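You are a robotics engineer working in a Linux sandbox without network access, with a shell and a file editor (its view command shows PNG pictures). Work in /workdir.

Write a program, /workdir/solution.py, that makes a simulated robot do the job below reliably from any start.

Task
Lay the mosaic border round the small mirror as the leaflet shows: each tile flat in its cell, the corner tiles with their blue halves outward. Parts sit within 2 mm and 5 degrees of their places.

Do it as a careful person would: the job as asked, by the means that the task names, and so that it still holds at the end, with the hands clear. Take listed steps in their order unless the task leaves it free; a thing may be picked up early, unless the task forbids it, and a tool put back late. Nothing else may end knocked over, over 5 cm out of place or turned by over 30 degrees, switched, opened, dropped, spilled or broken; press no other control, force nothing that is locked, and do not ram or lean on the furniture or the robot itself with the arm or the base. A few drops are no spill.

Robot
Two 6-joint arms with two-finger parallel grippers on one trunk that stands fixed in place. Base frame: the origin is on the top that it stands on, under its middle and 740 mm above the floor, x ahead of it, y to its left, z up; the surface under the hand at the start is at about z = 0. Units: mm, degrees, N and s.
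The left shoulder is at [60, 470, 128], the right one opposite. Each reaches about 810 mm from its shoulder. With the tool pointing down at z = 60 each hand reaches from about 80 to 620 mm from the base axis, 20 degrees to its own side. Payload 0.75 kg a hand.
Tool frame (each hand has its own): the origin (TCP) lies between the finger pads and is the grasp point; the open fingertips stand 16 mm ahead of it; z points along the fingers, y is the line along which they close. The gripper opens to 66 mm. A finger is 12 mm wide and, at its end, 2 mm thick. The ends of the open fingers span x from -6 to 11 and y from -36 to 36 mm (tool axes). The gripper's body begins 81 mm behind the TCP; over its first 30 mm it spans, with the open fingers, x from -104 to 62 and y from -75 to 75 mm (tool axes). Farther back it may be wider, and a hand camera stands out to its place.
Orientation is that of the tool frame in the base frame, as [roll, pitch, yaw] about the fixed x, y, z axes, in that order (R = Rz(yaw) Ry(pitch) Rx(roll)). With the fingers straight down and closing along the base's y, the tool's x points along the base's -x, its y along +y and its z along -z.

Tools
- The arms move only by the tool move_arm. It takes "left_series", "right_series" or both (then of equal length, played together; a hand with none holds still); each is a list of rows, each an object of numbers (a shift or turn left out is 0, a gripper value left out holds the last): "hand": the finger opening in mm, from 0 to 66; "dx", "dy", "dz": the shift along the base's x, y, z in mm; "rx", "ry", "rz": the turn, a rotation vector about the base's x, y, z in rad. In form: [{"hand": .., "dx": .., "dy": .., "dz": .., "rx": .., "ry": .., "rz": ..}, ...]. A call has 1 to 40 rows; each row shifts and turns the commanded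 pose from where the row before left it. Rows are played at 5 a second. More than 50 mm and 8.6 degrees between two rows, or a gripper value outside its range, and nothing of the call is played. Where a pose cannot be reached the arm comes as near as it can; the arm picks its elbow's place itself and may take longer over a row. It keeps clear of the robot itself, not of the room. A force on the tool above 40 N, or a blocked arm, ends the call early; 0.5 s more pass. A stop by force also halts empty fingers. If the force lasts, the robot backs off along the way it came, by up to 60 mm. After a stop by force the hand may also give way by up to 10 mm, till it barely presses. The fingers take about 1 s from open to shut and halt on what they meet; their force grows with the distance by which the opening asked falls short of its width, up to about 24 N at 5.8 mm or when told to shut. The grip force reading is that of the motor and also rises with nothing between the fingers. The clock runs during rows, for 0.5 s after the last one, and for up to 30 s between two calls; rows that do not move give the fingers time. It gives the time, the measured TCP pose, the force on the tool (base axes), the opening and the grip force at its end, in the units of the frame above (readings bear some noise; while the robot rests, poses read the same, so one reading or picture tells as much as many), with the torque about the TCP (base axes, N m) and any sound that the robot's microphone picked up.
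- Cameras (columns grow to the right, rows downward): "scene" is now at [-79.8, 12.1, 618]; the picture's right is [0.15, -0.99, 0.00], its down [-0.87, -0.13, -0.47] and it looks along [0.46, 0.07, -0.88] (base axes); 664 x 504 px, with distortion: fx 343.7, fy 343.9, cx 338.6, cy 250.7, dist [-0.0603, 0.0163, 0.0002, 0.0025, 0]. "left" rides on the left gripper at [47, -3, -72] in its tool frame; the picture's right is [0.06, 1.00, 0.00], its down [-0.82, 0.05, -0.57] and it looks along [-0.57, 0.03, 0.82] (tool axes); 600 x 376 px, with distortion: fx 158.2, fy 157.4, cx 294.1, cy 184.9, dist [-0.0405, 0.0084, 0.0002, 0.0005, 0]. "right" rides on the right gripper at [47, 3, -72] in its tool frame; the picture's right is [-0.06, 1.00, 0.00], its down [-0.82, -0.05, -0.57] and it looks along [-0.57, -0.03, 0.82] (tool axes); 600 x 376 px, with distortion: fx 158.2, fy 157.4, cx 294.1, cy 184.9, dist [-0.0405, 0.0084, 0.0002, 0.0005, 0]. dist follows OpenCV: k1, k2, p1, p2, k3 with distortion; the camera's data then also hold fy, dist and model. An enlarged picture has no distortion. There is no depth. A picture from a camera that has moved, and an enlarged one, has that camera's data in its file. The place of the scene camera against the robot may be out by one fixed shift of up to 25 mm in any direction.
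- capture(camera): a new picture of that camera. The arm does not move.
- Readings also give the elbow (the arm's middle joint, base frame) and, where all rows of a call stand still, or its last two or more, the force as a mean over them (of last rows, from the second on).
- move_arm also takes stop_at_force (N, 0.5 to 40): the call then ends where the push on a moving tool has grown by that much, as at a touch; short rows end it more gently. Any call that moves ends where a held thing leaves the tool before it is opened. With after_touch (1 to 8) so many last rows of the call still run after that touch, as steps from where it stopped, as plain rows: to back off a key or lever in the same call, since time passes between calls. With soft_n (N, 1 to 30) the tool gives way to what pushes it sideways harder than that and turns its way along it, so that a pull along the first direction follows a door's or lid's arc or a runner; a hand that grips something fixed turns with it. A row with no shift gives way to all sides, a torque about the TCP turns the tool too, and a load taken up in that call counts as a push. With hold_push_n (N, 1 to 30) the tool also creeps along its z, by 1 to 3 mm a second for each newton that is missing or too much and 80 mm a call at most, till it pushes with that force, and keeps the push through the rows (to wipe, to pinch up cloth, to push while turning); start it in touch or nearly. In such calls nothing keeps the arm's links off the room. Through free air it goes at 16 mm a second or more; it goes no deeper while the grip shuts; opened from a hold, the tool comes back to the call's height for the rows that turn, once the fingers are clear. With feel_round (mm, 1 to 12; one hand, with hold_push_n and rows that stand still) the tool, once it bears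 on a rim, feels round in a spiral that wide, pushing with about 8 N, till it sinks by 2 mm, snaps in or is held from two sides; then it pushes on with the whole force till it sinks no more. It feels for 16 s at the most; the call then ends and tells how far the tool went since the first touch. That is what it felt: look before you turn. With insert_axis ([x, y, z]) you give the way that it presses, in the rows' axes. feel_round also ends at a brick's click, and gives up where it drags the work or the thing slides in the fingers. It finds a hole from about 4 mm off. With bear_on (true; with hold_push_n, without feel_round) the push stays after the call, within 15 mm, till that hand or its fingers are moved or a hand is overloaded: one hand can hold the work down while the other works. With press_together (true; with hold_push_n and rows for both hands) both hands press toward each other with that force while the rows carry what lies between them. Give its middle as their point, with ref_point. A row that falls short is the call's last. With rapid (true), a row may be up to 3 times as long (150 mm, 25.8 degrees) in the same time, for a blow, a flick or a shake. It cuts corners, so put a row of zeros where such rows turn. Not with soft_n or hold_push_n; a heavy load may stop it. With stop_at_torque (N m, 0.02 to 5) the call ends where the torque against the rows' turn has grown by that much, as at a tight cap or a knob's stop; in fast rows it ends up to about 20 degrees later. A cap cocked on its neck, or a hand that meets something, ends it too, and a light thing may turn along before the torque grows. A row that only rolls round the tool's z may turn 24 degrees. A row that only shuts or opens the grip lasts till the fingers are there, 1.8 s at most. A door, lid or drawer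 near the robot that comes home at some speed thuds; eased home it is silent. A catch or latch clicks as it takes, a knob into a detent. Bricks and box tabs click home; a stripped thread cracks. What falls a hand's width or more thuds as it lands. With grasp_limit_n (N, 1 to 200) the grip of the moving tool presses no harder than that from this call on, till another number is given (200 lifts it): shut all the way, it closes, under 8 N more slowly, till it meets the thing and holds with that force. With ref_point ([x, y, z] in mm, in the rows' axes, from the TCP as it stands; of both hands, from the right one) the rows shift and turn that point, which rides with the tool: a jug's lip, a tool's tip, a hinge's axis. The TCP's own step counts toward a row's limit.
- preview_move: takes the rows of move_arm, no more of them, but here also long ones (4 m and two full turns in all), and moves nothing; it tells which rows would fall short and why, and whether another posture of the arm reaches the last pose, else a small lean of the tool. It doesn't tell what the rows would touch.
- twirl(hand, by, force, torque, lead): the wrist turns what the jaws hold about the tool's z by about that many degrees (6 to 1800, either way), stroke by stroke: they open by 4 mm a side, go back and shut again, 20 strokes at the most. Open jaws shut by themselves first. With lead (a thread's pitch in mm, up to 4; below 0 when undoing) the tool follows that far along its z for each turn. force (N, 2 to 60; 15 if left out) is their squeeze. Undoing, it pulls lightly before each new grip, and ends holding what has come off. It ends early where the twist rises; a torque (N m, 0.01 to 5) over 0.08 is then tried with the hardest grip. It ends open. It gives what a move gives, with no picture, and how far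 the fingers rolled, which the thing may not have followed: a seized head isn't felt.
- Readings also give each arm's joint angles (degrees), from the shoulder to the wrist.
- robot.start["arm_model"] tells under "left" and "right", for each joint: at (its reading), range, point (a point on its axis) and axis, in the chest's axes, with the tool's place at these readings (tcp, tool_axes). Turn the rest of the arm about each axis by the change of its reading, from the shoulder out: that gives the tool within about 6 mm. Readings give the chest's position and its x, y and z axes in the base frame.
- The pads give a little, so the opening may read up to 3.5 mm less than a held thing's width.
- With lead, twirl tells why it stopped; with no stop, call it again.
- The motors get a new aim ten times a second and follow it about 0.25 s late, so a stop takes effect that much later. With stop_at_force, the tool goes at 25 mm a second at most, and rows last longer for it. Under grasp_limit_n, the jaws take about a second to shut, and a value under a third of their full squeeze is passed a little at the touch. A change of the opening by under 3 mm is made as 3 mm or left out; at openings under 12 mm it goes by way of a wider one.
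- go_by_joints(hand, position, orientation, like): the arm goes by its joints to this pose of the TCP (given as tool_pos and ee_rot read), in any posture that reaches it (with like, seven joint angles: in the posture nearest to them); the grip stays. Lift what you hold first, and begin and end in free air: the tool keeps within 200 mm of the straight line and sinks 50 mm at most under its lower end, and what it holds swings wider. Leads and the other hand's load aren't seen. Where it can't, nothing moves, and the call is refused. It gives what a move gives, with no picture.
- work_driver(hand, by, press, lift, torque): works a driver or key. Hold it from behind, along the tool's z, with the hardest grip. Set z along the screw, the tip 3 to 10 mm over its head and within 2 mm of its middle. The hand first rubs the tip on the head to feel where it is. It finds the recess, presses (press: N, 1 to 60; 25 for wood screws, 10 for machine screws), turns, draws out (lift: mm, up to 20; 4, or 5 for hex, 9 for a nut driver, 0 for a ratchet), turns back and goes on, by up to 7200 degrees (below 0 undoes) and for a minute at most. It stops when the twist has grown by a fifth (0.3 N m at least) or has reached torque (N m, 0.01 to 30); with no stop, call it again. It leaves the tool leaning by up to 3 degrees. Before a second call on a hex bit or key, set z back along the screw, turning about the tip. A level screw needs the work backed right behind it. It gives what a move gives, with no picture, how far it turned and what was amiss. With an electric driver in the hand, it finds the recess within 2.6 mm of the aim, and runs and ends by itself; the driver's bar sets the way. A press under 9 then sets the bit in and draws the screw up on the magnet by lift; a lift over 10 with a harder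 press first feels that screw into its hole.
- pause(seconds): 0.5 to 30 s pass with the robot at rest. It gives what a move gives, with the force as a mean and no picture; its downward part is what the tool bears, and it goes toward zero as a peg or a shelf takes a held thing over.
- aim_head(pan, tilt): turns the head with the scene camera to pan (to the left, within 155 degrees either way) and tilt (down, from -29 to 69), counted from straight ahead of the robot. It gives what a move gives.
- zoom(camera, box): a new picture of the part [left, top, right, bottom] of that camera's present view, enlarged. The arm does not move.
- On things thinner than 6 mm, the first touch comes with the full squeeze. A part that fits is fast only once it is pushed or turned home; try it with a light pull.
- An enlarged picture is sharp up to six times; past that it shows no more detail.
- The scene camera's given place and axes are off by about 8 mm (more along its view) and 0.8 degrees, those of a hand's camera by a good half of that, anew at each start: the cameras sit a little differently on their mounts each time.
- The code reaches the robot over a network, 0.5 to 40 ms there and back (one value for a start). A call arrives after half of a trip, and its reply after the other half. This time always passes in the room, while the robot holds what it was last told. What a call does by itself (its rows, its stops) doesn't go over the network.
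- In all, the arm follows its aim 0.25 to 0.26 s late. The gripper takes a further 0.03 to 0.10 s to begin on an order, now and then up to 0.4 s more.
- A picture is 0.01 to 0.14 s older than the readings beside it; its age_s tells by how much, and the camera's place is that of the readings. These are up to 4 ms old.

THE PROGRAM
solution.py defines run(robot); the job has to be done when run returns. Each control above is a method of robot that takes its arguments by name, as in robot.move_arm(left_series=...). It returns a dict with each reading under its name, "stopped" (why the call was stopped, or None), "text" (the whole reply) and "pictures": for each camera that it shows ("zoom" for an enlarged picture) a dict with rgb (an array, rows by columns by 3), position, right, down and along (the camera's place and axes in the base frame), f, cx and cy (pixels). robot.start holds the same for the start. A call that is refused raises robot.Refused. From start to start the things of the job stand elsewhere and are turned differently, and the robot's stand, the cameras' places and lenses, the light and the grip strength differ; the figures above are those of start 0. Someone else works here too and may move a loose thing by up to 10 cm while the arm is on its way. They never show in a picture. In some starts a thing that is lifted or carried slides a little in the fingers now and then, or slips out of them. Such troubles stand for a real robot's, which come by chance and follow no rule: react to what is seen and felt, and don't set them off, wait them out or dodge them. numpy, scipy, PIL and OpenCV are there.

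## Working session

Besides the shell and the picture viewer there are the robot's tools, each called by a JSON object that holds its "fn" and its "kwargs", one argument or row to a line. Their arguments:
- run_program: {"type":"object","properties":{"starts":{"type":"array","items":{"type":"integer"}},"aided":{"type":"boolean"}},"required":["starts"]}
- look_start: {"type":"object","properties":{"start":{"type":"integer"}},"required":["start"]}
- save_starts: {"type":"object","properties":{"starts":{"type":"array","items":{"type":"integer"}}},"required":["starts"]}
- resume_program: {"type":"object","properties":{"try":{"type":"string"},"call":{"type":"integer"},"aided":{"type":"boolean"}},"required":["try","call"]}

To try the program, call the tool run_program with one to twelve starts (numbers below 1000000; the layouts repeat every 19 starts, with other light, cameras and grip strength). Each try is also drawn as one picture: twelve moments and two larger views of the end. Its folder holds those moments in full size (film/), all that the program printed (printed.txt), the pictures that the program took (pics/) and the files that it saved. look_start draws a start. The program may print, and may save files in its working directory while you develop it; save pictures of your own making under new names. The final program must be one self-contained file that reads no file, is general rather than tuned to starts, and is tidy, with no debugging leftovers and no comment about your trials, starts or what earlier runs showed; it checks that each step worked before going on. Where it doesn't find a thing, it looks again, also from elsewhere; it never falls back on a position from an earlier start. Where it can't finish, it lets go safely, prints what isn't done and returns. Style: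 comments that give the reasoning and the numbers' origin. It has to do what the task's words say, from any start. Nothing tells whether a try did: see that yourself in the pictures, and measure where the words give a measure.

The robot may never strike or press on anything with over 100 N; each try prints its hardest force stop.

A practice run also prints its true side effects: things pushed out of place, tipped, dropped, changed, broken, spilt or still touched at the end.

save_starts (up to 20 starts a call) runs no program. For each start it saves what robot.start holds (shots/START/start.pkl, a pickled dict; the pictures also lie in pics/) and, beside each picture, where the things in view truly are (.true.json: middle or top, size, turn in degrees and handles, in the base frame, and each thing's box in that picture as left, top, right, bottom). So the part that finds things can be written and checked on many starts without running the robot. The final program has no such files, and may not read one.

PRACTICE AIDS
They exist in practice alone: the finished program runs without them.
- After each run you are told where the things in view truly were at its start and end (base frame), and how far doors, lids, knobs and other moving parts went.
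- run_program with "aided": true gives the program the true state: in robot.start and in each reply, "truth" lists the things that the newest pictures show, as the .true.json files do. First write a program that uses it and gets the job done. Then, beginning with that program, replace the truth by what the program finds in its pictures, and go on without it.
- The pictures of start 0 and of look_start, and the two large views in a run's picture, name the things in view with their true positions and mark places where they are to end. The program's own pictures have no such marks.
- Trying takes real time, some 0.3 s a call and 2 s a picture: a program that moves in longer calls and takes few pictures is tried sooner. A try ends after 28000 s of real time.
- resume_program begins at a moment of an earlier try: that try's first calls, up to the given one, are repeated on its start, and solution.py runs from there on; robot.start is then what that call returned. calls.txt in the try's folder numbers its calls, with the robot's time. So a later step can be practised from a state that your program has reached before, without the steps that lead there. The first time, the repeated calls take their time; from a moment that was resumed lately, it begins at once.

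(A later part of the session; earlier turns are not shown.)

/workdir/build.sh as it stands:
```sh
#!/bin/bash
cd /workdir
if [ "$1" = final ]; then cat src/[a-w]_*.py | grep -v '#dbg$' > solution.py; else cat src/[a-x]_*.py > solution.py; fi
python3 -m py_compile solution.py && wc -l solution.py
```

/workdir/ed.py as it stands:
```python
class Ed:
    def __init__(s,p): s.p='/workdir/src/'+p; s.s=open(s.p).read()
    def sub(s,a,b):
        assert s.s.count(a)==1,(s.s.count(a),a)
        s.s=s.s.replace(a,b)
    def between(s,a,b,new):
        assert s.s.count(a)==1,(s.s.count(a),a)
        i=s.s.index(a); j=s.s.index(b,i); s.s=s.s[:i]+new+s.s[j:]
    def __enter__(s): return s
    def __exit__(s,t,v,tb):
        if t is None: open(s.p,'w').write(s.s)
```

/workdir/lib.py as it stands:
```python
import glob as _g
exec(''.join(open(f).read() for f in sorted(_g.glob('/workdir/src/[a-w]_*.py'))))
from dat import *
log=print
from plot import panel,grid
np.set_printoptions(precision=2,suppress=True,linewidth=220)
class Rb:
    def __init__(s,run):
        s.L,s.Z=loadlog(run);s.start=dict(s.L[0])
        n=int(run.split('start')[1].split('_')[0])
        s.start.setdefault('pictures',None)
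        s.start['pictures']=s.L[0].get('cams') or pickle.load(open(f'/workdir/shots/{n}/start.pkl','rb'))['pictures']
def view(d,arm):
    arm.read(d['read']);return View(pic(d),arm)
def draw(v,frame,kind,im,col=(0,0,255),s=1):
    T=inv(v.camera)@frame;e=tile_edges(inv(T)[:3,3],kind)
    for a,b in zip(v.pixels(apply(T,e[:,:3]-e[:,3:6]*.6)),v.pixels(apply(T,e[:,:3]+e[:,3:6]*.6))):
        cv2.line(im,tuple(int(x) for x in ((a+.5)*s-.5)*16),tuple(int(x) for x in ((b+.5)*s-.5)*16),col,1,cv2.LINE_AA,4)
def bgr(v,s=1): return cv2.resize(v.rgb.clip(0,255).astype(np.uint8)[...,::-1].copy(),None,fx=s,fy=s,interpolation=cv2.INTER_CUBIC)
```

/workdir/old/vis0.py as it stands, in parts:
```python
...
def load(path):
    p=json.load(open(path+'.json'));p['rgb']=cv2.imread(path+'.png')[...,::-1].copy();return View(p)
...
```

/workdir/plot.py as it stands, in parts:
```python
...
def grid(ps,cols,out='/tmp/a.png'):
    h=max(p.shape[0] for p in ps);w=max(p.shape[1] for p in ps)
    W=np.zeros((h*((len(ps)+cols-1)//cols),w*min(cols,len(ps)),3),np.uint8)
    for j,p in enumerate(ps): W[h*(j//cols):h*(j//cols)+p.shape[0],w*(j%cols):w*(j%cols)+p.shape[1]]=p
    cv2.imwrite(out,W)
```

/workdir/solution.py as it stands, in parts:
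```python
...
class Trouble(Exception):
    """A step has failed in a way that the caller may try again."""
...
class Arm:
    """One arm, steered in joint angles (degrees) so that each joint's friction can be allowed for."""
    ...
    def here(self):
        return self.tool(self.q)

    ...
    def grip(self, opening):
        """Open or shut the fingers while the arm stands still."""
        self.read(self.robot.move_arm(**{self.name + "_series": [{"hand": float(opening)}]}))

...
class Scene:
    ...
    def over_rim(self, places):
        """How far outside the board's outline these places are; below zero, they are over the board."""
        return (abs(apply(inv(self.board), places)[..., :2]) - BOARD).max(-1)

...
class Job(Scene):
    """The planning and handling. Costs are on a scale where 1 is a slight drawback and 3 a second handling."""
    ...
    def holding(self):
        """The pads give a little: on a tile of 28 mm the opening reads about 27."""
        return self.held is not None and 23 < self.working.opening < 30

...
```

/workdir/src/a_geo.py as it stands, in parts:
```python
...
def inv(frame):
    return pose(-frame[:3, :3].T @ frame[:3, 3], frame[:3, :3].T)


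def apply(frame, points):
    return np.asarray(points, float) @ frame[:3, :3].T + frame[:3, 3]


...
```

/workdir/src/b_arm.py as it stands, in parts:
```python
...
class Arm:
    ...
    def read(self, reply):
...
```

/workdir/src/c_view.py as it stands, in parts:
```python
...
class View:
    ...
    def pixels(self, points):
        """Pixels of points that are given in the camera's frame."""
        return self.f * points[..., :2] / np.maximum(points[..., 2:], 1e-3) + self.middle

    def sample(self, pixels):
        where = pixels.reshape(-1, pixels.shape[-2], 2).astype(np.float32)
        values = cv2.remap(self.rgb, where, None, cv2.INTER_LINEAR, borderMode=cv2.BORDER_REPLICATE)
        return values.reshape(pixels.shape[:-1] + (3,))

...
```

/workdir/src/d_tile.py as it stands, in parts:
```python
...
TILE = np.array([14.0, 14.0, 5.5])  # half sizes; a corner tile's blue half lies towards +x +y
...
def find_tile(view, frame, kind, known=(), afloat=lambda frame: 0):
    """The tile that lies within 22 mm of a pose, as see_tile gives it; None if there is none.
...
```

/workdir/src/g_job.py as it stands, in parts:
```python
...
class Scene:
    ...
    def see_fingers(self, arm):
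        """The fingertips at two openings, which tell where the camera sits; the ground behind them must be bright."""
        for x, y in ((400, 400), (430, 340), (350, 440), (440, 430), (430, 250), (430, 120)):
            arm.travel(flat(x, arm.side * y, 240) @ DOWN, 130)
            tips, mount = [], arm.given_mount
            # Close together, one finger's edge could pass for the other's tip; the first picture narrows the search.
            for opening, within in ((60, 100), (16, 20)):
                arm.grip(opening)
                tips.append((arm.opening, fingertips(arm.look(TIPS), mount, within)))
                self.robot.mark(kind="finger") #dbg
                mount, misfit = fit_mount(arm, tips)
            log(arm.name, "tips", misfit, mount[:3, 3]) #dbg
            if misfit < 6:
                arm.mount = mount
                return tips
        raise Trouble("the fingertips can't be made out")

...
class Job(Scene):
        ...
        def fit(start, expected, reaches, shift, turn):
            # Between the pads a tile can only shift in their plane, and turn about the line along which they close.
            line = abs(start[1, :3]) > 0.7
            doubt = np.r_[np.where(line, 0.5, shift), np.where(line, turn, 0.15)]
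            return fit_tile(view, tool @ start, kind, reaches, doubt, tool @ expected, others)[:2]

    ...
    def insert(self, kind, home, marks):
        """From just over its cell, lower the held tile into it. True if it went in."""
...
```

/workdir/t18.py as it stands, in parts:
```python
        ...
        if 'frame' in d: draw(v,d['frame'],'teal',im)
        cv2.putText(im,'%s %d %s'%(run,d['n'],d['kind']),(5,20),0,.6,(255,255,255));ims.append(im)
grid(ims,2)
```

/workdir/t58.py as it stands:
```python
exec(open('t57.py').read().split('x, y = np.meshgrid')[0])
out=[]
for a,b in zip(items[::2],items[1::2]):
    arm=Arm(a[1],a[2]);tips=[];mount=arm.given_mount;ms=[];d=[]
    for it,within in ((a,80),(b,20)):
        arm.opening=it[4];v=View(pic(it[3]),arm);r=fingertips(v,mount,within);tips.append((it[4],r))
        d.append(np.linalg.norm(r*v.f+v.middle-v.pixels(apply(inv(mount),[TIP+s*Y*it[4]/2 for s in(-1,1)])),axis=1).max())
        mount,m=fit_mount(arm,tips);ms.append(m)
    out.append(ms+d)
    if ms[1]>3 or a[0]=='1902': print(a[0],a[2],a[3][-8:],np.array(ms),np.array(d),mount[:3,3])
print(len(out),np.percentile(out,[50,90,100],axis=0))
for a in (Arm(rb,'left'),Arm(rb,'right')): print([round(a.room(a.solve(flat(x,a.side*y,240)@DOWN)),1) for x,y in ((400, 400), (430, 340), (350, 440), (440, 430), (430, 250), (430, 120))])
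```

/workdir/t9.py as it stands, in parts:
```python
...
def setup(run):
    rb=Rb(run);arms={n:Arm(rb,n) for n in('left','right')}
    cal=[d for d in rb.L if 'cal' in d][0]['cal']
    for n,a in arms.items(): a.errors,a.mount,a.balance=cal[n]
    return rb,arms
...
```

```bash
cd /workdir && python3 - <<'E'
import sys; sys.path.insert(0,'/workdir')
from ed import Ed
with Ed('g_job.py') as e: e.sub("((60, 80), (16, 20))","((60, 100), (16, 20))")
E
python3 t58.py | tail -16
python3 - <<'E'
import glob,re,numpy as np
rows=[]
for f in sorted(glob.glob('/workdir/runs/0*/dbg.txt')):
    if f.split('/')[3]<'017': continue
    L=open(f).read().split('\n');i=[k for k,l in enumerate(L) if l.startswith('calibrated')]
    if not i: print(f,'none');continue
    m=[float(x) for x in L[i[0]].split('[')[-1].strip(' ]').split()]
    b=[tuple(map(int,re.search(r'\((\d+), (\d+)\)',l).groups())) for l in L[:i[0]] if l.startswith('   board ')]
    mat=[l for l in L if l.startswith('  mat')]
    print(f.split('/')[3],len(i),len(m),'max %.2f'%max(m),'boards',len(b),'min share %.2f'%min(a/max(t,1) for a,t in b),'min n',min(a for a,t in b),mat[0] if mat else '')
E
```

```text
016_start1 left 005_zoom [ 1.84 11.75] [35.18 16.12] [ 43.96  -0.36 -65.91]
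016_start1 left 011_zoom [ 1.85 11.71] [35.91 17.86] [ 42.3    0.89 -62.89]
021_start20 left 011_zoom [ 1.58 15.63] [32.9  27.23] [ 43.05  -1.5  -59.93]
021_start34 left 017_zoom [3.34 6.52] [23.53  7.35] [ 49.21  -3.88 -74.16]
022_start48 left 005_zoom [3.81 3.86] [73.63  0.95] [ 36.9   -0.07 -57.91]
1902 left 005_zoom [1.41 1.79] [30.85  1.55] [ 48.25  -6.29 -70.81]
1902 left 011_zoom [1.44 1.59] [29.88  0.97] [ 48.35  -6.27 -71.09]
1902 left 017_zoom [1.38 1.63] [30.34  1.12] [ 47.97  -6.16 -70.23]
1902 left 023_zoom [ 1.38 15.22] [31.01 19.65] [ 46.7   -6.72 -69.57]
85 [[ 1.32  1.54 26.18  0.86]
 [ 2.05  2.47 40.27  1.43]
 [ 3.81 15.63 73.63 27.23]]
[np.float64(13.6), np.float64(18.9), np.float64(11.0), np.float64(13.4), np.float64(23.1), np.float64(4.8)]
[np.float64(13.6), np.float64(18.9), np.float64(11.0), np.float64(13.4), np.float64(23.1), np.float64(4.7)]
017_start10 1 12 max 0.78 boards 12 min share 0.89 min n 181 
017_start12 1 12 max 0.66 boards 12 min share 0.92 min n 193 
017_start18 1 12 max 1.30 boards 12 min share 0.79 min n 71 
017_start2 1 12 max 0.74 boards 12 min share 0.96 min n 192 
017_start4 1 12 max 0.75 boards 12 min share 0.89 min n 188 
017_start6 1 12 max 0.54 boards 12 min share 0.80 min n 174 
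018_start11 1 12 max 1.07 boards 12 min share 0.93 min n 186 
018_start13 1 12 max 0.64 boards 12 min share 0.95 min n 184 
018_start14 1 12 max 0.77 boards 12 min share 0.85 min n 169 
018_start18 1 12 max 1.24 boards 12 min share 0.78 min n 72 
018_start8 1 12 max 0.89 boards 12 min share 0.87 min n 181 
018_start9 1 12 max 0.76 boards 12 min share 0.76 min n 175 
020_start11 1 12 max 0.90 boards 12 min share 0.94 min n 183   mat [335.  60.] [240. 650.] 0.5
020_start13 1 12 max 0.67 boards 12 min share 0.93 min n 182   mat [287.  55.] [651. 240.] 89.6
020_start15 1 12 max 0.72 boards 12 min share 0.94 min n 163   mat [334.   5.] [649. 239.] 89.5
020_start16 1 12 max 0.50 boards 12 min share 0.80 min n 179   mat [330.   9.] [648. 240.] 90.0
020_start17 1 12 max 0.68 boards 12 min share 0.93 min n 192   mat [334.   6.] [649. 241.] 89.7
021_start20 1 12 max 0.95 boards 12 min share 0.96 min n 174   mat [279.  54.] [245. 650.] 0.5 top 12.5
021_start24 1 12 max 1.01 boards 12 min share 0.94 min n 188   mat [330.   6.] [240. 648.] -0.0 top 10.9
021_start26 1 12 max 0.90 boards 12 min share 0.94 min n 179   mat [335.   4.] [650. 242.] 88.9 top 9.0
021_start29 1 12 max 1.15 boards 12 min share 0.85 min n 155   mat [342.  11.] [239. 651.] 0.5 top 9.9
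021_start32 1 12 max 0.75 boards 12 min share 0.95 min n 182   mat [288.  55.] [240. 651.] 0.0 top 9.4
021_start34 1 12 max 0.69 boards 12 min share 0.85 min n 170   mat [334.   5.] [649. 239.] 89.3 top 12.1
021_start35 1 12 max 0.62 boards 12 min share 0.91 min n 188   mat [328.   9.] [648. 237.] 90.0 top 9.6
021_start37 1 12 max 1.16 boards 12 min share 0.91 min n 70   mat [333.  11.] [239. 646.] 0.4 top 10.5
022_start38 1 12 max 1.34 boards 12 min share 0.82 min n 186   mat [330.   9.] [648. 240.] 90.0 top 11.5
022_start41 1 12 max 1.06 boards 12 min share 0.82 min n 190   mat [336.  57.] [648. 240.] 90.0 top 16.2
022_start48 1 12 max 0.78 boards 12 min share 0.92 min n 159   mat [342.  11.] [239. 646.] 0.4 top 8.6
022_start51 1 12 max 0.69 boards 12 min share 0.95 min n 178   mat [285.  54.] [649. 243.] 89.7 top 9.3
```

```bash
cd /workdir; grep -h "TROUBLE" runs/0{16,17,18,20,21,22}*/dbg.txt | sed 's/ call.*//' | cut -c1-110 | sed 's/[0-9.]\+/#/g' | sort | uniq -c | sort -rn; grep -n "ROBOT SAYS [0-9]* [^N]" runs/0{16,17,18,20,21,22}*/dbg.txt | cut -c1-220
```

```text
     80 TROUBLE the tile isn't where it was
     20 TROUBLE the board isn't where it was
     18 TROUBLE a place is out of reach
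     17 TROUBLE no yellow tile is to be seen
     12 TROUBLE the hand doesn't get to its place
      8 TROUBLE the tile is of another kind
      8 TROUBLE the arm fell short
      5 TROUBLE something is under the hand
      4 TROUBLE the tile has moved
      2 TROUBLE stopped in row # (left hand): the force on the tool passed its limit at # N (the readings are from af
      1 TROUBLE the tile isn't in the fingers
      1 TROUBLE stopped in row # (left hand): the held thing left the tool; the commanded pose is now the measured one
      1 TROUBLE stopped in row # (left hand): the held thing left the tool; the commanded pose is now the measured on
runs/017_start6/dbg.txt:371:ROBOT SAYS 495 stopped in row 3 (left hand): the held thing left the tool; the commanded pose is now the measured one | 
runs/018_start11/dbg.txt:527:ROBOT SAYS 661 stopped in row 2 (left hand): the force on the tool passed its limit at 47 N (the readings are from after the stop); the commanded pose is now the measured one | 
runs/018_start18/dbg.txt:389:ROBOT SAYS 559 stopped in row 16 (left hand): the held thing left the tool; the commanded pose is now the measured one | 
runs/020_start15/dbg.txt:542:ROBOT SAYS 713 stopped in row 3 (left hand): the force on the tool passed its limit at 50 N (the readings are from after the stop); the commanded pose is now the measured one | 
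```

```bash
cd /workdir && cat > src/y_drop.py <<'E'


# dev only: forced drops while carrying
import random
_follow=Arm.follow
_job=[None];_drops=[0];_init=Job.__init__
def _ji(self,robot): _init(self,robot);_job[0]=self;random.seed(int(robot.start['left_tool_pos'][0]*10))
Job.__init__=_ji
def _f(self,path,grip=None,touch=False):
    job=_job[0]
    if job.holding() and job.gripped is not None and len(path)>=7 and _drops[0]<6 and random.random()<0.1+0.03*len(job.laid):
        _drops[0]+=1;k=random.choice([len(path)-4,len(path)-4,random.randrange(2,len(path)-3)])
        _follow(self,path[:k]);_follow(self,path[k:k+2],36);self.grip(0)
        log('DROPPED at',self.here()[:3,3],'over rim %.0f'%job.over_rim(self.here()[:3,3]),'laid',len(job.laid),'call',len(self.robot.log));self.lost=True
        raise Trouble('the held thing left the tool')
    return _follow(self,path,grip,touch)
Arm.follow=_f
E
cat src/[a-y]_*.py > solution.py && python3 -m py_compile solution.py
```

```text
(no output)
```

{"fn": "run_program", "kwargs": {
  "starts": [1902,57,61,65],
  "aided": true
}}

```text
start 1902: the program ran to its end; ended at 1688 s after 1444 calls; force stops 0; side effects: none; picture: runs/025_start1902/film.png
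truly, at the start (base frame, mm): small mirror board middle [335.0, 8.0, 17.0], turned -90.0 degrees; two-colour corner tile middle [451.0, 294.0, 16.0], turned 147.0 degrees; two-colour corner tile middle [386.0, -211.0, 16.0], turned -172.0 degrees; two-colour corner tile middle [425.0, -163.0, 16.0], turned 174.0 degrees; two-colour corner tile middle [211.0, 236.0, 14.0], turned 22.0 degrees; teal mosaic tile middle [405.0, 229.0, 16.0], turned 88.0 degrees; yellow mosaic tile middle [382.0, 295.0, 16.0], turned -117.0 degrees; blue mosaic tile middle [449.0, -115.0, 16.0], turned 174.0 degrees; teal mosaic tile middle [325.0, -223.0, 16.0], turned -94.0 degrees; yellow mosaic tile middle [185.0, 167.0, 6.0], turned 86.0 degrees; blue mosaic tile middle [209.0, 331.0, 13.0], turned -114.0 degrees; white mosaic tile middle [405.0, 163.0, 16.0], turned 7.0 degrees; teal mosaic tile middle [273.0, -189.0, 16.0], turned 31.0 degrees; yellow mosaic tile middle [337.0, -135.0, 16.0], turned 179.0 degrees; blue mosaic tile middle [312.0, 187.0, 16.0], turned -76.0 degrees; teal mosaic tile middle [243.0, 162.0, 16.0], turned -67.0 degrees
truly, at the end (base frame, mm): small mirror board middle [335.0, 8.0, 17.0], turned -90.0 degrees; two-colour corner tile middle [397.0, 86.0, 28.0], turned -180.0 degrees; two-colour corner tile middle [397.0, -70.0, 28.0], turned 90.0 degrees; two-colour corner tile middle [273.0, -70.0, 28.0], turned 0.0 degrees; two-colour corner tile middle [246.0, 119.0, 24.0], turned -111.0 degrees; teal mosaic tile middle [405.0, 229.0, 16.0], turned 88.0 degrees; yellow mosaic tile middle [382.0, 295.0, 16.0], turned -117.0 degrees; blue mosaic tile middle [449.0, -115.0, 16.0], turned 174.0 degrees; teal mosaic tile middle [325.0, -223.0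, 16.0], turned -94.0 degrees; yellow mosaic tile middle [185.0, 167.0, 6.0], turned 86.0 degrees; blue mosaic tile middle [209.0, 331.0, 13.0], turned -114.0 degrees; white mosaic tile middle [405.0, 163.0, 16.0], turned 7.0 degrees; teal mosaic tile middle [273.0, -189.0, 16.0], turned 31.0 degrees; yellow mosaic tile middle [337.0, -135.0, 16.0], turned 179.0 degrees; blue mosaic tile middle [312.0, 187.0, 16.0], turned -76.0 degrees; teal mosaic tile middle [243.0, 162.0, 16.0], turned -67.0 degrees
Trying again: the held thing left the tool
Trying again: no corner tile is to be seen
Trying again: no corner tile is to be seen
Trying again: the tile isn't where it was
Trying again: no corner tile is to be seen
Trying again: no corner tile is to be seen
Trying again: the tile isn't where it was
Trying again: no corner tile is to be seen
Trying again: no corner tile is to be seen
Trying again: the tile isn't where it was
Trying again: no corner tile is to be seen
Trying again: the tile isn't where it was
Trying again: the tile isn't where it was
Trying again: the tile isn't where it was
Trying again: no corner tile is to be seen
Trying again: the tile is of another kind
Trying again: the tile is of another kind
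Trying again: the tile isn't where it was
Trying again: no corner tile is to be seen
Trying again: no corner tile is to be seen
Stopped: no headway
Tiles not laid: 1 corner, 4 teal, 4 yellow, 4 blue, 2 white

start 57: the program ran to its end; ended at 1589 s after 1367 calls; force stops 0; side effects: none; picture: runs/025_start57/film.png
truly, at the start (base frame, mm): small mirror board middle [290.0, 13.0, 17.0], turned -2.0 degrees; two-colour corner tile middle [210.0, 333.0, 13.0], turned -26.0 degrees; two-colour corner tile middle [405.0, -213.0, 16.0], turned -91.0 degrees; two-colour corner tile middle [447.0, -58.0, 16.0], turned -11.0 degrees; two-colour corner tile middle [388.0, 337.0, 14.0], turned 45.0 degrees; teal mosaic tile middle [422.0, 227.0, 16.0], turned -138.0 degrees; yellow mosaic tile middle [235.0, 216.0, 16.0], turned 108.0 degrees; blue mosaic tile middle [441.0, -157.0, 16.0], turned -62.0 degrees; teal mosaic tile middle [206.0, -204.0, 12.0], turned 80.0 degrees; yellow mosaic tile middle [384.0, -159.0, 16.0], turned 46.0 degrees; blue mosaic tile middle [216.0, 283.0, 16.0], turned -5.0 degrees; white mosaic tile middle [427.0, 146.0, 16.0], turned 113.0 degrees; teal mosaic tile middle [311.0, -291.0, 16.0], turned -50.0 degrees; yellow mosaic tile middle [265.0, -129.0, 16.0], turned 63.0 degrees; blue mosaic tile middle [335.0, 229.0, 16.0], turned -86.0 degrees; teal mosaic tile middle [335.0, 163.0, 16.0], turned -99.0 degrees
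truly, at the end (base frame, mm): small mirror board middle [290.0, 13.0, 17.0], turned -2.0 degrees; two-colour corner tile middle [210.0, -46.0, 28.0], turned -2.0 degrees; two-colour corner tile middle [215.0, 78.0, 28.0], turned -92.0 degrees; two-colour corner tile middle [366.0, -51.0, 28.0], turned 88.0 degrees; two-colour corner tile middle [369.0, 72.0, 28.0], turned 177.0 degrees; teal mosaic tile middle [414.0, 182.0, 16.0], turned -10.0 degrees; yellow mosaic tile middle [235.0, 216.0, 16.0], turned 108.0 degrees; blue mosaic tile middle [441.0, -157.0, 16.0], turned -62.0 degrees; yellow mosaic tile middle [384.0, -159.0, 16.0], turned 46.0 degrees; blue mosaic tile middle [216.0, 283.0, 16.0], turned -5.0 degrees; white mosaic tile middle [427.0, 146.0, 16.0], turned 113.0 degrees; teal mosaic tile middle [335.0, -51.0, 28.0], turned -92.0 degrees; yellow mosaic tile middle [265.0, -129.0, 16.0], turned 63.0 degrees; blue mosaic tile middle [335.0, 229.0, 16.0], turned -86.0 degrees; teal mosaic tile middle [372.0, 125.0, 16.0], turned 177.0 degrees; blue mosaic tile middle [265.0, -213.0, 16.0], turned 85.0 degrees
Trying again: the held thing left the tool
Trying again: the held thing left the tool
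Trying again: the tile is of another kind
Trying again: the tile is of another kind
Trying again: the tile is of another kind
Trying again: the tile is of another kind
Trying again: the tile is of another kind
Trying again: the tile is of another kind
Trying again: the tile is of another kind
Trying again: the tile is of another kind
Trying again: the tile isn't where it was
Trying again: the tile isn't where it was
Trying again: the tile is of another kind
Trying again: the tile is of another kind
Trying again: the tile is of another kind
Trying again: the tile is of another kind
Trying again: the tile isn't where it was
Trying again: the tile isn't where it was
Trying again: the tile is of another kind
Trying again: the tile isn't where it was
Trying again: the tile is of another kind
Trying again: the tile is of another kind
Stopped: no headway
Tiles not laid: 2 teal, 4 yellow, 4 blue, 2 white

start 61: the program ran to its end; ended at 1421 s after 1247 calls; force stops 0; side effects: none; picture: runs/025_start61/film.png
truly, at the start (base frame, mm): small mirror board middle [335.0, 8.0, 17.0], turned -90.0 degrees; two-colour corner tile middle [446.0, 302.0, 16.0], turned 64.0 degrees; two-colour corner tile middle [352.0, -210.0, 16.0], turned -138.0 degrees; two-colour corner tile middle [447.0, -98.0, 16.0], turned -86.0 degrees; two-colour corner tile middle [262.0, 338.0, 13.0], turned -108.0 degrees; teal mosaic tile middle [436.0, 221.0, 16.0], turned 140.0 degrees; yellow mosaic tile middle [364.0, 308.0, 16.0], turned -152.0 degrees; blue mosaic tile middle [449.0, -215.0, 16.0], turned 96.0 degrees; teal mosaic tile middle [367.0, -294.0, 16.0], turned -99.0 degrees; yellow mosaic tile middle [216.0, 135.0, 16.0], turned -103.0 degrees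; blue mosaic tile middle [264.0, 271.0, 16.0], turned 108.0 degrees; white mosaic tile middle [405.0, 163.0, 16.0], turned 7.0 degrees; teal mosaic tile middle [210.0, -207.0, 14.0], turned -40.0 degrees; yellow mosaic tile middle [360.0, -135.0, 16.0], turned 7.0 degrees; blue mosaic tile middle [335.0, 229.0, 16.0], turned -86.0 degrees; teal mosaic tile middle [346.0, 177.0, 16.0], turned -46.0 degrees
truly, at the end (base frame, mm): 
Trying again: the tile is of another kind
Trying again: the held thing left the tool
Trying again: the held thing left the tool
Trying again: the held thing left the tool
Trying again: the tile is of another kind
Trying again: the tile isn't where it was
Trying again: the tile isn't where it was
Trying again: the tile isn't where it was
Trying again: the tile isn't where it was
Trying again: the tile is of another kind
Trying again: the tile is of another kind
Trying again: the tile is of another kind
Trying again: the tile is of another kind
Trying again: the tile is of another kind
Trying again: the tile is of another kind
Trying again: the tile isn't where it was
Trying again: the tile isn't where it was
Trying again: the tile is of another kind
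Trying again: the tile is of another kind
Trying again: the tile isn't where it was
Trying again: the tile isn't where it was
Stopped: no headway
Tiles not laid: 1 teal, 4 yellow, 4 blue, 2 white

start 65: the program ran to its end; ended at 2573 s after 2176 calls; force stops 0; side effects: none; picture: runs/025_start65/film.png
truly, at the start (base frame, mm): small mirror board middle [261.0, -5.0, 17.0], turned -179.0 degrees; two-colour corner tile middle [223.0, 287.0, 16.0], turned -90.0 degrees; two-colour corner tile middle [405.0, -213.0, 16.0], turned -91.0 degrees; two-colour corner tile middle [418.0, -49.0, 16.0], turned 123.0 degrees; two-colour corner tile middle [434.0, 319.0, 16.0], turned 113.0 degrees; teal mosaic tile middle [432.0, 228.0, 16.0], turned -15.0 degrees; yellow mosaic tile middle [285.0, 283.0, 16.0], turned 113.0 degrees; blue mosaic tile middle [324.0, -215.0, 16.0], turned 66.0 degrees; teal mosaic tile middle [276.0, -203.0, 16.0], turned -97.0 degrees; yellow mosaic tile middle [228.0, 126.0, 16.0], turned -85.0 degrees; blue mosaic tile middle [227.0, 229.0, 16.0], turned 114.0 degrees; white mosaic tile middle [429.0, 156.0, 16.0], turned -177.0 degrees; teal mosaic tile middle [206.0, -180.0, 11.0], turned -180.0 degrees; yellow mosaic tile middle [280.0, -139.0, 16.0], turned 75.0 degrees; blue mosaic tile middle [362.0, 211.0, 16.0], turned -169.0 degrees; teal mosaic tile middle [358.0, 135.0, 16.0], turned 61.0 degrees
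truly, at the end (base frame, mm): small mirror board middle [261.0, -5.0, 17.0], turned -179.0 degrees; two-colour corner tile middle [184.0, -68.0, 28.0], turned 1.0 degrees; two-colour corner tile middle [182.0, 55.0, 28.0], turned -89.0 degrees; two-colour corner tile middle [339.0, -66.0, 28.0], turned 91.0 degrees; two-colour corner tile middle [337.0, 59.0, 28.0], turned -179.0 degrees; teal mosaic tile middle [306.0, 59.0, 28.0], turned 91.0 degrees; yellow mosaic tile middle [184.0, -38.0, 28.0], turned 91.0 degrees; blue mosaic tile middle [278.0, -67.0, 28.0], turned -88.0 degrees; teal mosaic tile middle [214.0, 57.0, 28.0], turned -179.0 degrees; yellow mosaic tile middle [275.0, 58.0, 28.0], turned 91.0 degrees; blue mosaic tile middle [198.0, 137.0, 18.0], turned -7.0 degrees; white mosaic tile middle [429.0, 156.0, 16.0], turned -177.0 degrees; teal mosaic tile middle [308.0, -66.0, 28.0], turned 91.0 degrees; yellow mosaic tile middle [246.0, -68.0, 28.0], turned 91.0 degrees; blue mosaic tile middle [338.0, -3.0, 28.0], turned 1.0 degrees; teal mosaic tile middle [216.0, -67.0, 28.0], turned 91.0 degrees
Trying again: the held thing left the tool
Trying again: the held thing left the tool
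Trying again: the held thing left the tool
Trying again: the tile isn't where it was
Trying again: the tile isn't where it was
Trying again: the tile isn't where it was
Trying again: the tile isn't where it was
Trying again: a place is out of reach
Trying again: a place is out of reach
Trying again: the tile isn't where it was
Trying again: the tile isn't where it was
Trying again: a place is out of reach
Trying again: the tile is of another kind
Trying again: the tile isn't where it was
Trying again: the held thing left the tool
Trying again: the held thing left the tool
Trying again: the tile is of another kind
Trying again: the held thing left the tool
Trying again: the tile isn't where it was
Trying again: the tile isn't where it was
Trying again: the tile isn't where it was
Trying again: the tile isn't where it was
Trying again: the tile isn't where it was
Trying again: the tile isn't where it was
Trying again: the tile isn't where it was
Trying again: the tile is of another kind
Trying again: the tile isn't where it was
Trying again: the tile isn't where it was
Trying again: the tile is of another kind
Trying again: the tile is of another kind
Trying again: the tile isn't where it was
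Trying again: no blue tile is to be seen
Trying again: no blue tile is to be seen
Trying again: the tile isn't where it was
Trying again: no blue tile is to be seen
Trying again: the tile isn't where it was
Trying again: the tile isn't where it was
Trying again: the tile isn't where it was
Trying again: no blue tile is to be seen
Stopped: no headway
Tiles not laid: 1 blue, 2 white
```

```bash
cd /workdir && ./build.sh final; grep -n "DROPPED" runs/025*/dbg.txt | cut -c1-150; python3 - <<'E'
import pickle,glob
for f in sorted(glob.glob('/workdir/runs/025*/log.pkl')):
    L=pickle.load(open(f,'rb'));seen=set();print(f)
    for d in L:
        for t in d.get('truth') or []:
            if 'tile' in t['name'] and t['tilt']>40 or ('tile' in t['name'] and t['foot_top_z'][1]>34 and d['tag']=='zoom' and d['kind']=='survey'):
                k=(t['name'],tuple(round(x/8) for x in t['centre']),round(t['tilt']/10))
                if k not in seen and t['centre'][2]<50: seen.add(k);print('  ',d['n'],t['name'],t['centre'],t['tilt'],t['yaw'],t['foot_top_z'])
E
```

```text
1740 solution.py
runs/025_start1902/dbg.txt:126:DROPPED at [232.69  91.8   77.1 ] over rim 11 laid 3 call 191
runs/025_start57/dbg.txt:180:DROPPED at [368.19  72.55  76.72] over rim -19 laid 4 call 284
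runs/025_start57/dbg.txt:275:DROPPED at [383.68 121.14  77.64] over rim 27 laid 6 call 416
runs/025_start61/dbg.txt:310:DROPPED at [271.82  90.17  77.42] over rim -19 laid 7 call 421
runs/025_start61/dbg.txt:405:DROPPED at [273.44  66.77  78.38] over rim -22 laid 7 call 564
runs/025_start61/dbg.txt:430:DROPPED at [190.88  32.55  50.38] over rim 61 laid 7 call 599
runs/025_start65/dbg.txt:151:DROPPED at [176.02  91.94  74.85] over rim 14 laid 3 call 216
runs/025_start65/dbg.txt:203:DROPPED at [338.64 -62.27  76.75] over rim -19 laid 4 call 287
runs/025_start65/dbg.txt:231:DROPPED at [ 167.66 -182.44   51.22] over rim 93 laid 4 call 334
runs/025_start65/dbg.txt:477:DROPPED at [ 341.54 -116.67   78.24] over rim 32 laid 7 call 726
runs/025_start65/dbg.txt:572:DROPPED at [334.9   50.35  75.93] over rim -20 laid 9 call 844
runs/025_start65/dbg.txt:681:DROPPED at [205.02  57.84  76.98] over rim -22 laid 12 call 988
/workdir/runs/025_start1902/log.pkl
   0 blue mosaic tile [209.0, 331.0, 13.0] 45 -114.0 [0.0, 27.0]
   189 two-colour corner tile [246.0, 119.0, 24.0] 90 109.0 [10.0, 38.0]
/workdir/runs/025_start57/log.pkl
   0 two-colour corner tile [210.0, 333.0, 13.0] 44 -26.0 [0.0, 27.0]
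   282 teal mosaic tile [372.0, 125.0, 16.0] 180 177.0 [10.0, 21.0]
   414 teal mosaic tile [414.0, 182.0, 16.0] 180 -10.0 [10.0, 21.0]
/workdir/runs/025_start61/log.pkl
   428 teal mosaic tile [282.0, 95.0, 39.0] 0 -15.0 [33.0, 44.0]
   571 teal mosaic tile [266.0, 57.0, 34.0] 19 -142.0 [22.0, 45.0]
/workdir/runs/025_start65/log.pkl
   223 two-colour corner tile [226.0, 27.0, 30.0] 0 -84.0 [25.0, 36.0]
   285 teal mosaic tile [346.0, -100.0, 24.0] 90 7.0 [10.0, 38.0]
   733 teal mosaic tile [317.0, -97.0, 22.0] 34 95.0 [10.0, 35.0]
   986 blue mosaic tile [198.0, 138.0, 19.0] 86 -6.0 [0.0, 37.0]
```

```bash
cd /workdir && cat > t59.py <<'E'
from t9 import *
ims=[]
for run,lo,p in (('025_start1902',191,(246,119)),('025_start57',284,(372,125)),('025_start57',416,(414,182)),('025_start61',571,None),('025_start65',287,(346,-100)),('025_start65',988,(198,138))):
    rb,arms=setup(run)
    if p is None:
        D=[d for d in rb.Z if d['n']>599 and d['kind']=='tile'][:3]
    else: D=[d for d in rb.Z if d['n']>lo and d['kind']=='tile' and np.linalg.norm(d['frame'][:2,3]-p)<35][:3]
    if len(D)<3: D+=[d for d in rb.Z if d['n']>lo and d['kind'] in('survey','find')][:3-len(D)]
    for d in D:
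        v=view(d,arms[d['hand']]);im=bgr(v);cv2.putText(im,'%s %d %s'%(run[9:],d['n'],d['kind']),(5,20),0,.7,(0,0,255),2);ims.append(cv2.resize(im,(480,302)))
grid(ims,3)
E
python3 t59.py
```

```text
(no output)
```

View /tmp/a.png

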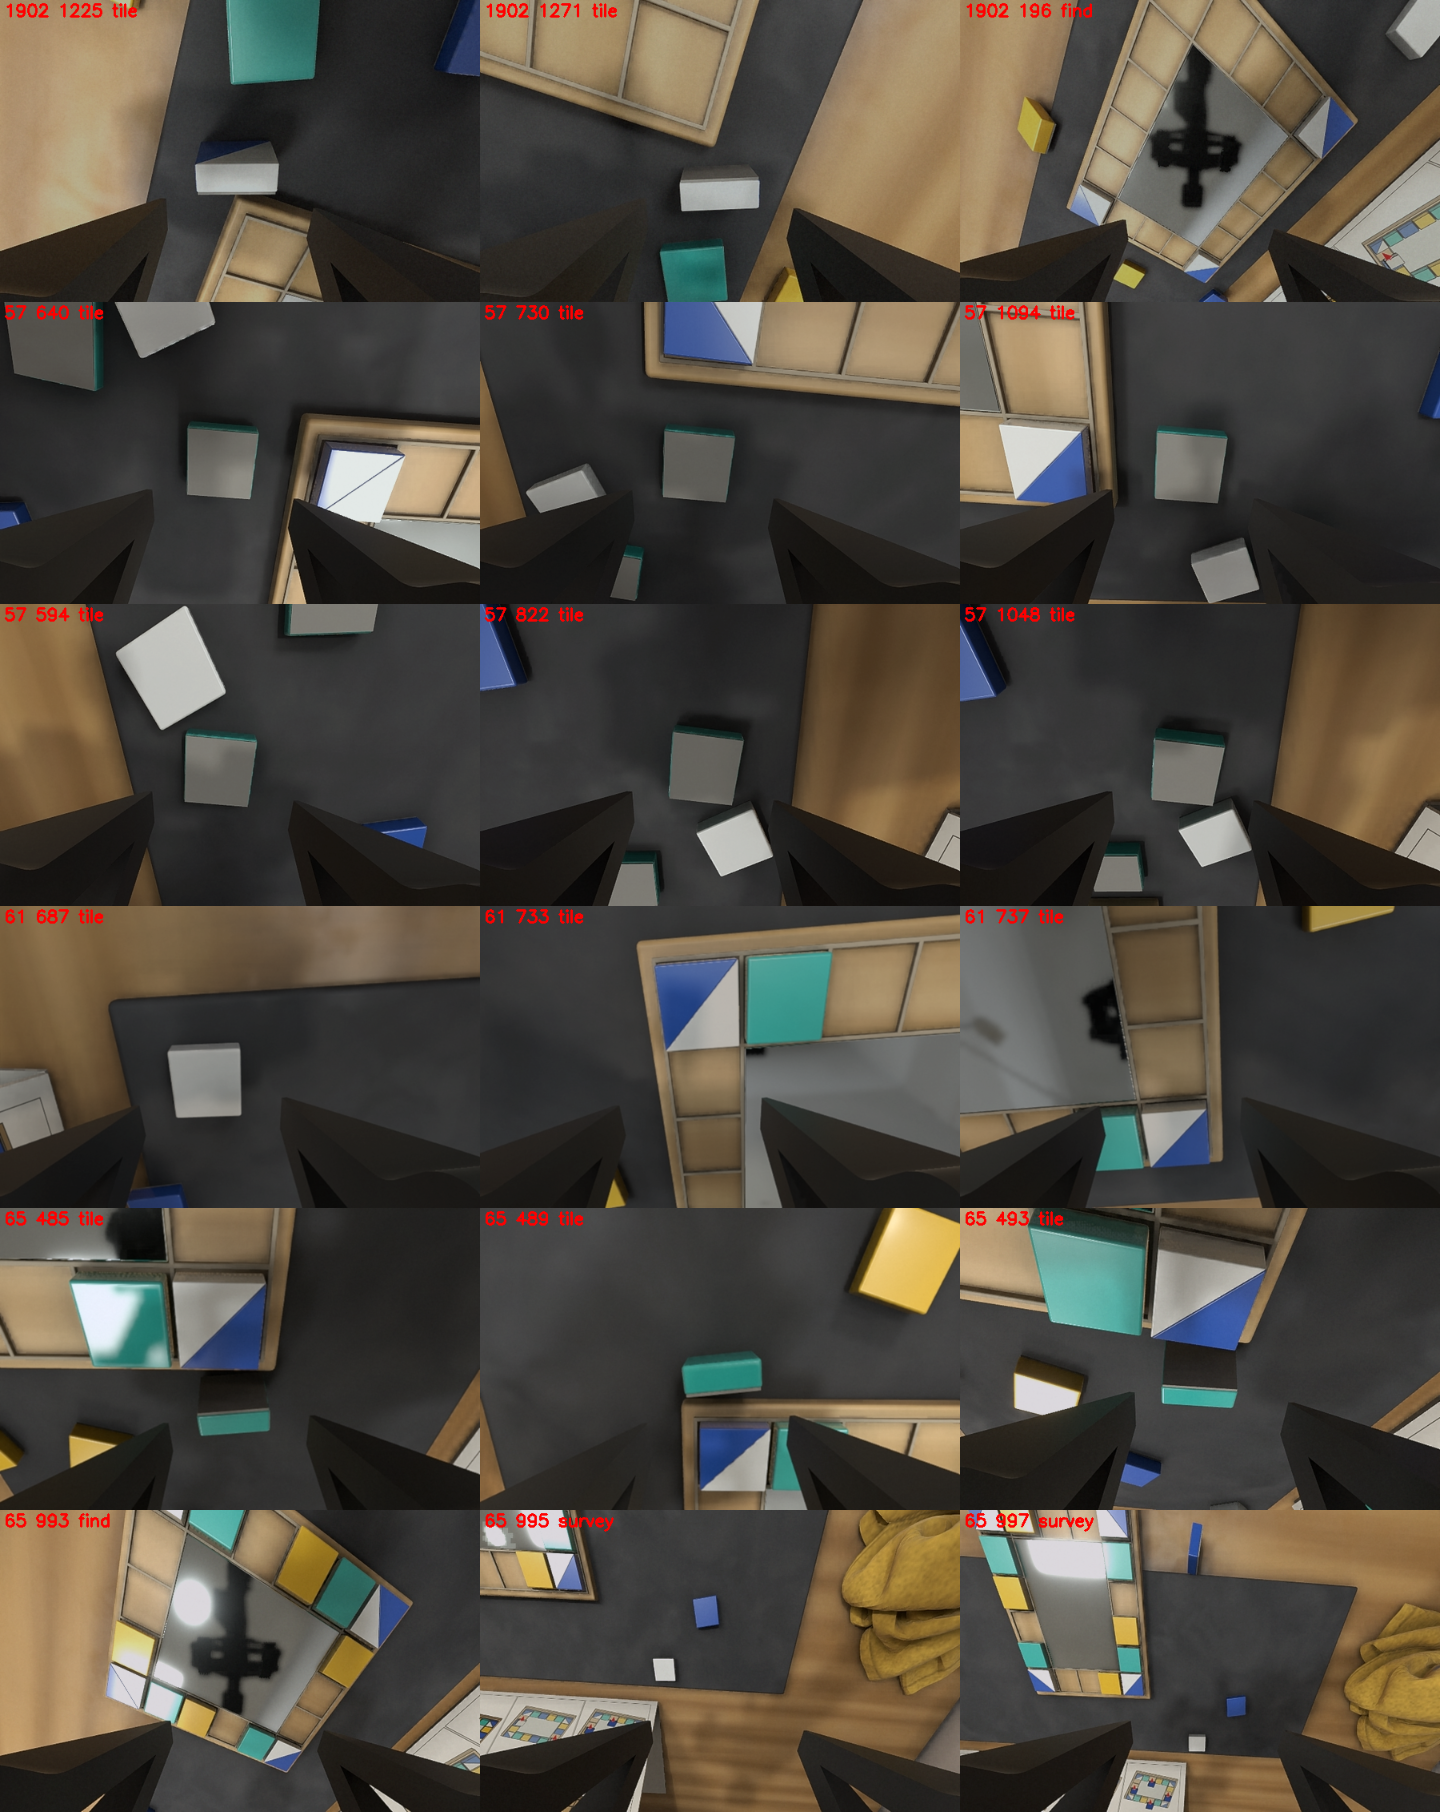

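```bash
cd /workdir
cat > t60.py <<'E'
from t9 import *
import glob
for run,n in (('017_start6',495),('018_start18',559),('025_start61',599)):
    L=pickle.load(open(f'runs/{run}/log.pkl','rb'));print(run,L[n]['left_tool_pos'],L[n]['right_tool_pos']);seen={}
    for d in L[n-12:n+60]:
        for t in d.get('truth') or []:
            if 'tile' in t['name']:
                k=(t['name'],tuple(round(x/6) for x in t['centre']))
                if k not in seen and d['n']>n and t['centre'][2]!=28: print('  ',d['n'],t['name'],t['centre'],t['tilt'])
                seen[k]=1
E
python3 t60.py | head -50; sed -n 428,470p runs/025_start61/dbg.txt | cut -c1-130
```

```text
017_start6 [349.4, 223.3, 77.1] [397.6, -407.3, 247.7]
   538 blue mosaic tile [453.0, 342.0, 62.0] 28
   540 blue mosaic tile [428.0, 293.0, 29.0] 0
   541 blue mosaic tile [425.0, 294.0, 16.0] 1
   551 blue mosaic tile [425.0, 294.0, 65.0] 0
   553 blue mosaic tile [250.0, 58.0, 49.0] 4
018_start18 [120.3, -55.0, 74.6] [393.7, -402.6, 239.5]
   586 yellow mosaic tile [129.0, -44.0, 60.0] 4
   588 yellow mosaic tile [128.0, -48.0, 45.0] 6
   590 yellow mosaic tile [125.0, -21.0, 36.0] 6
   591 yellow mosaic tile [125.0, -19.0, 39.0] 6
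   592 yellow mosaic tile [125.0, -19.0, 40.0] 6
   595 yellow mosaic tile [125.0, -20.0, 30.0] 6
   597 yellow mosaic tile [125.0, -20.0, 25.0] 6
   610 yellow mosaic tile [125.0, -21.0, 22.0] 6
025_start61 [397.4, 395.7, 242.1] [194.5, 27.3, 88.5]
   held [ 2.02  0.   15.03] change [ 0.21  0.   -0.45] [ 0.07 -0.07 -0.04] borne 0.82 open 26.8
  set down at [189.    30.     5.21] 0.0
DROPPED at [190.88  32.55  50.38] over rim 61 laid 7 call 599
TROUBLE the held thing left the tool call 599
   board [335.6   10.13  24.3 ] -90.1 0.2 (289, 317)
  mat [336.   9.] [240. 648.] 0.0 top 9.9
  loose blue [ 450. -212.] 8.0 TRUE blue d 3 tilt 0 z [10.0, 21.0]
  loose blue [ 241. -301.] 4.9 TRUE yellow d 204 tilt 0 z [10.0, 21.0]
  loose blue [336. 231.] 8.6 TRUE blue d 2 tilt 0 z [10.0, 21.0]
  loose blue [265. 274.] 5.9 TRUE blue d 3 tilt 0 z [10.0, 21.0]
  loose corner [ 537. -261.] 0.2 TRUE blue d 99 tilt 0 z [10.0, 21.0]
  loose white [ 419. -284.] 7.0 TRUE blue d 75 tilt 0 z [10.0, 21.0]
  loose white [406. 164.] 9.0 TRUE white d 2 tilt 0 z [10.0, 21.0]
  loose white [273.  -3.] 0.6 TRUE teal d 36 tilt 0 z [22.0, 33.0]
  loose white [303. -76.] 0.6 TRUE two-colour d 31 tilt 0 z [22.0, 33.0]
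  loose white [202.  74.] 1.1 TRUE teal d 39 tilt 6 z [57.0, 72.0]
  loose white [314.  82.] 0.2 TRUE two-colour d 41 tilt 0 z [22.0, 33.0]
  loose yellow [ 361. -131.] 9.0 TRUE yellow d 4 tilt 0 z [10.0, 21.0]
  loose yellow [366. 310.] 7.0 TRUE yellow d 3 tilt 0 z [10.0, 21.0]
  loose yellow [217. 137.] 6.4 TRUE yellow d 3 tilt 0 z [10.0, 21.0]
  loose yellow [154. 112.] 2.8 TRUE yellow d 66 tilt 0 z [10.0, 21.0]
   board [335.62   9.67  23.83] -90.0 0.1 (289, 303)
  mat [336.   9.] [648. 240.] 90.0 top 9.4
  loose blue [336. 231.] 8.8 TRUE blue d 3 tilt 0 z [10.0, 21.0]
  loose blue [265. 273.] 7.0 TRUE blue d 3 tilt 0 z [10.0, 21.0]
  loose blue [ 451. -212.] 8.0 TRUE blue d 3 tilt 0 z [10.0, 21.0]
  loose blue [ 241. -301.] 6.5 TRUE yellow d 204 tilt 0 z [10.0, 21.0]
  loose white [406. 164.] 7.0 TRUE white d 2 tilt 0 z [10.0, 21.0]
  loose white [ 420. -284.] 6.0 TRUE blue d 75 tilt 0 z [10.0, 21.0]
  loose white [201.  75.] 0.7 TRUE teal d 40 tilt 6 z [57.0, 72.0]
  loose white [302. -74.] 0.4 TRUE two-colour d 29 tilt 0 z [22.0, 33.0]
  loose yellow [365. 311.] 8.0 TRUE yellow d 3 tilt 0 z [10.0, 21.0]
  loose yellow [ 362. -136.] 8.0 TRUE yellow d 2 tilt 0 z [10.0, 21.0]
  loose yellow [218. 138.] 4.5 TRUE yellow d 3 tilt 0 z [10.0, 21.0]
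  loose yellow [154. 101.] 2.1 TRUE yellow d 71 tilt 0 z [10.0, 21.0]
teal [ 419.94 -284.36   14.83] call 685
  plan right 0.2 True tool yaw 90 tilt 0
   tile white [ 421.14 -282.15   16.49] yaw 89.0 tilt 1.1 borne 0.97 sure 1.00 TRUE blue d 73 tilt 0 z [10.0, 21.0]
TROUBLE the tile is of another kind call 688
   board [335.48   9.89  24.28] -90.1 0.3 (259, 281)
  mat [336.   9.] [648. 240.] 90.0 top 9.9
  loose blue [ 451. -213.] 8.0 TRUE blue d 3 tilt 0 z [10.0, 21.0]
  loose blue [ 241. -301.] 4.8 TRUE yellow d 204 tilt 0 z [10.0, 21.0]
```

```bash
cd /workdir && cat > t61.py <<'E'
from t9 import *
import glob
W=[];B=[]
spots = np.array([(x, y, TILE[2]) for x in np.arange(-9, 10, 3) for y in np.arange(-9, 10, 3)])
for f in sorted(glob.glob('runs/0*/log.pkl')):
    run=f.split('/')[1]
    if run<'018': continue
    rb,arms=setup(run);truth=[]
    for d in rb.L:
        truth=d.get('truth') or truth
        if d['tag']!='zoom' or d['kind']!='tile': continue
        T=[t for t in truth if 'tile' in t['name'] and np.linalg.norm(np.array(t['centre'][:2])-d['frame'][:2,3])<16 and (t['name'].startswith('white') or t['tilt']>150)]
        allk=[t for t in truth if 'tile' in t['name'] and np.linalg.norm(np.array(t['centre'][:2])-d['frame'][:2,3])<16]
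        if not T and allk: continue
        v=view(d,arms[d['hand']]);fit=find_tile(v,d['frame'],'white')
        if fit is None or fit[3] not in('white','back'): continue
        rgb=v.sample(v.pixels(apply(inv(v.camera)@fit[4],spots))[None])[0]
        (B if T and T[0]['tilt']>150 else W).append((np.median(rgb[:,1]),np.percentile(rgb[:,1],90),np.median(np.log(rgb[:,2]/rgb[:,0])),run,d['n']))
for n,A in(('white',W),('back',B)):
    a=np.array([x[:3] for x in A]);print(n,len(A));print(np.percentile(a,[0,3,10,50,90,100],axis=0).T)
print([(round(x[0]),x[3],x[4]) for x in sorted(W)[:8]])
E
python3 t61.py
```

```text
white 132
[[ 83.3  103.16 123.59 160.32 194.34 223.3 ]
 [ 96.25 118.33 139.03 174.03 209.59 235.13]
 [ -0.41  -0.09  -0.06  -0.02   0.     0.08]]
back 7
[[ 92.45  93.69  96.59 109.92 121.05 121.74]
 [ 93.52  94.8   97.76 120.64 134.08 137.22]
 [ -0.08  -0.08  -0.08  -0.08  -0.08  -0.08]]
[(83, '022_start51', 758), (98, '025_start61', 877), (99, '021_start32', 1250), (101, '025_start61', 1012), (103, '021_start32', 1276), (105, '018_start14', 885), (111, '020_start13', 1066), (116, '022_start41', 762)]
```

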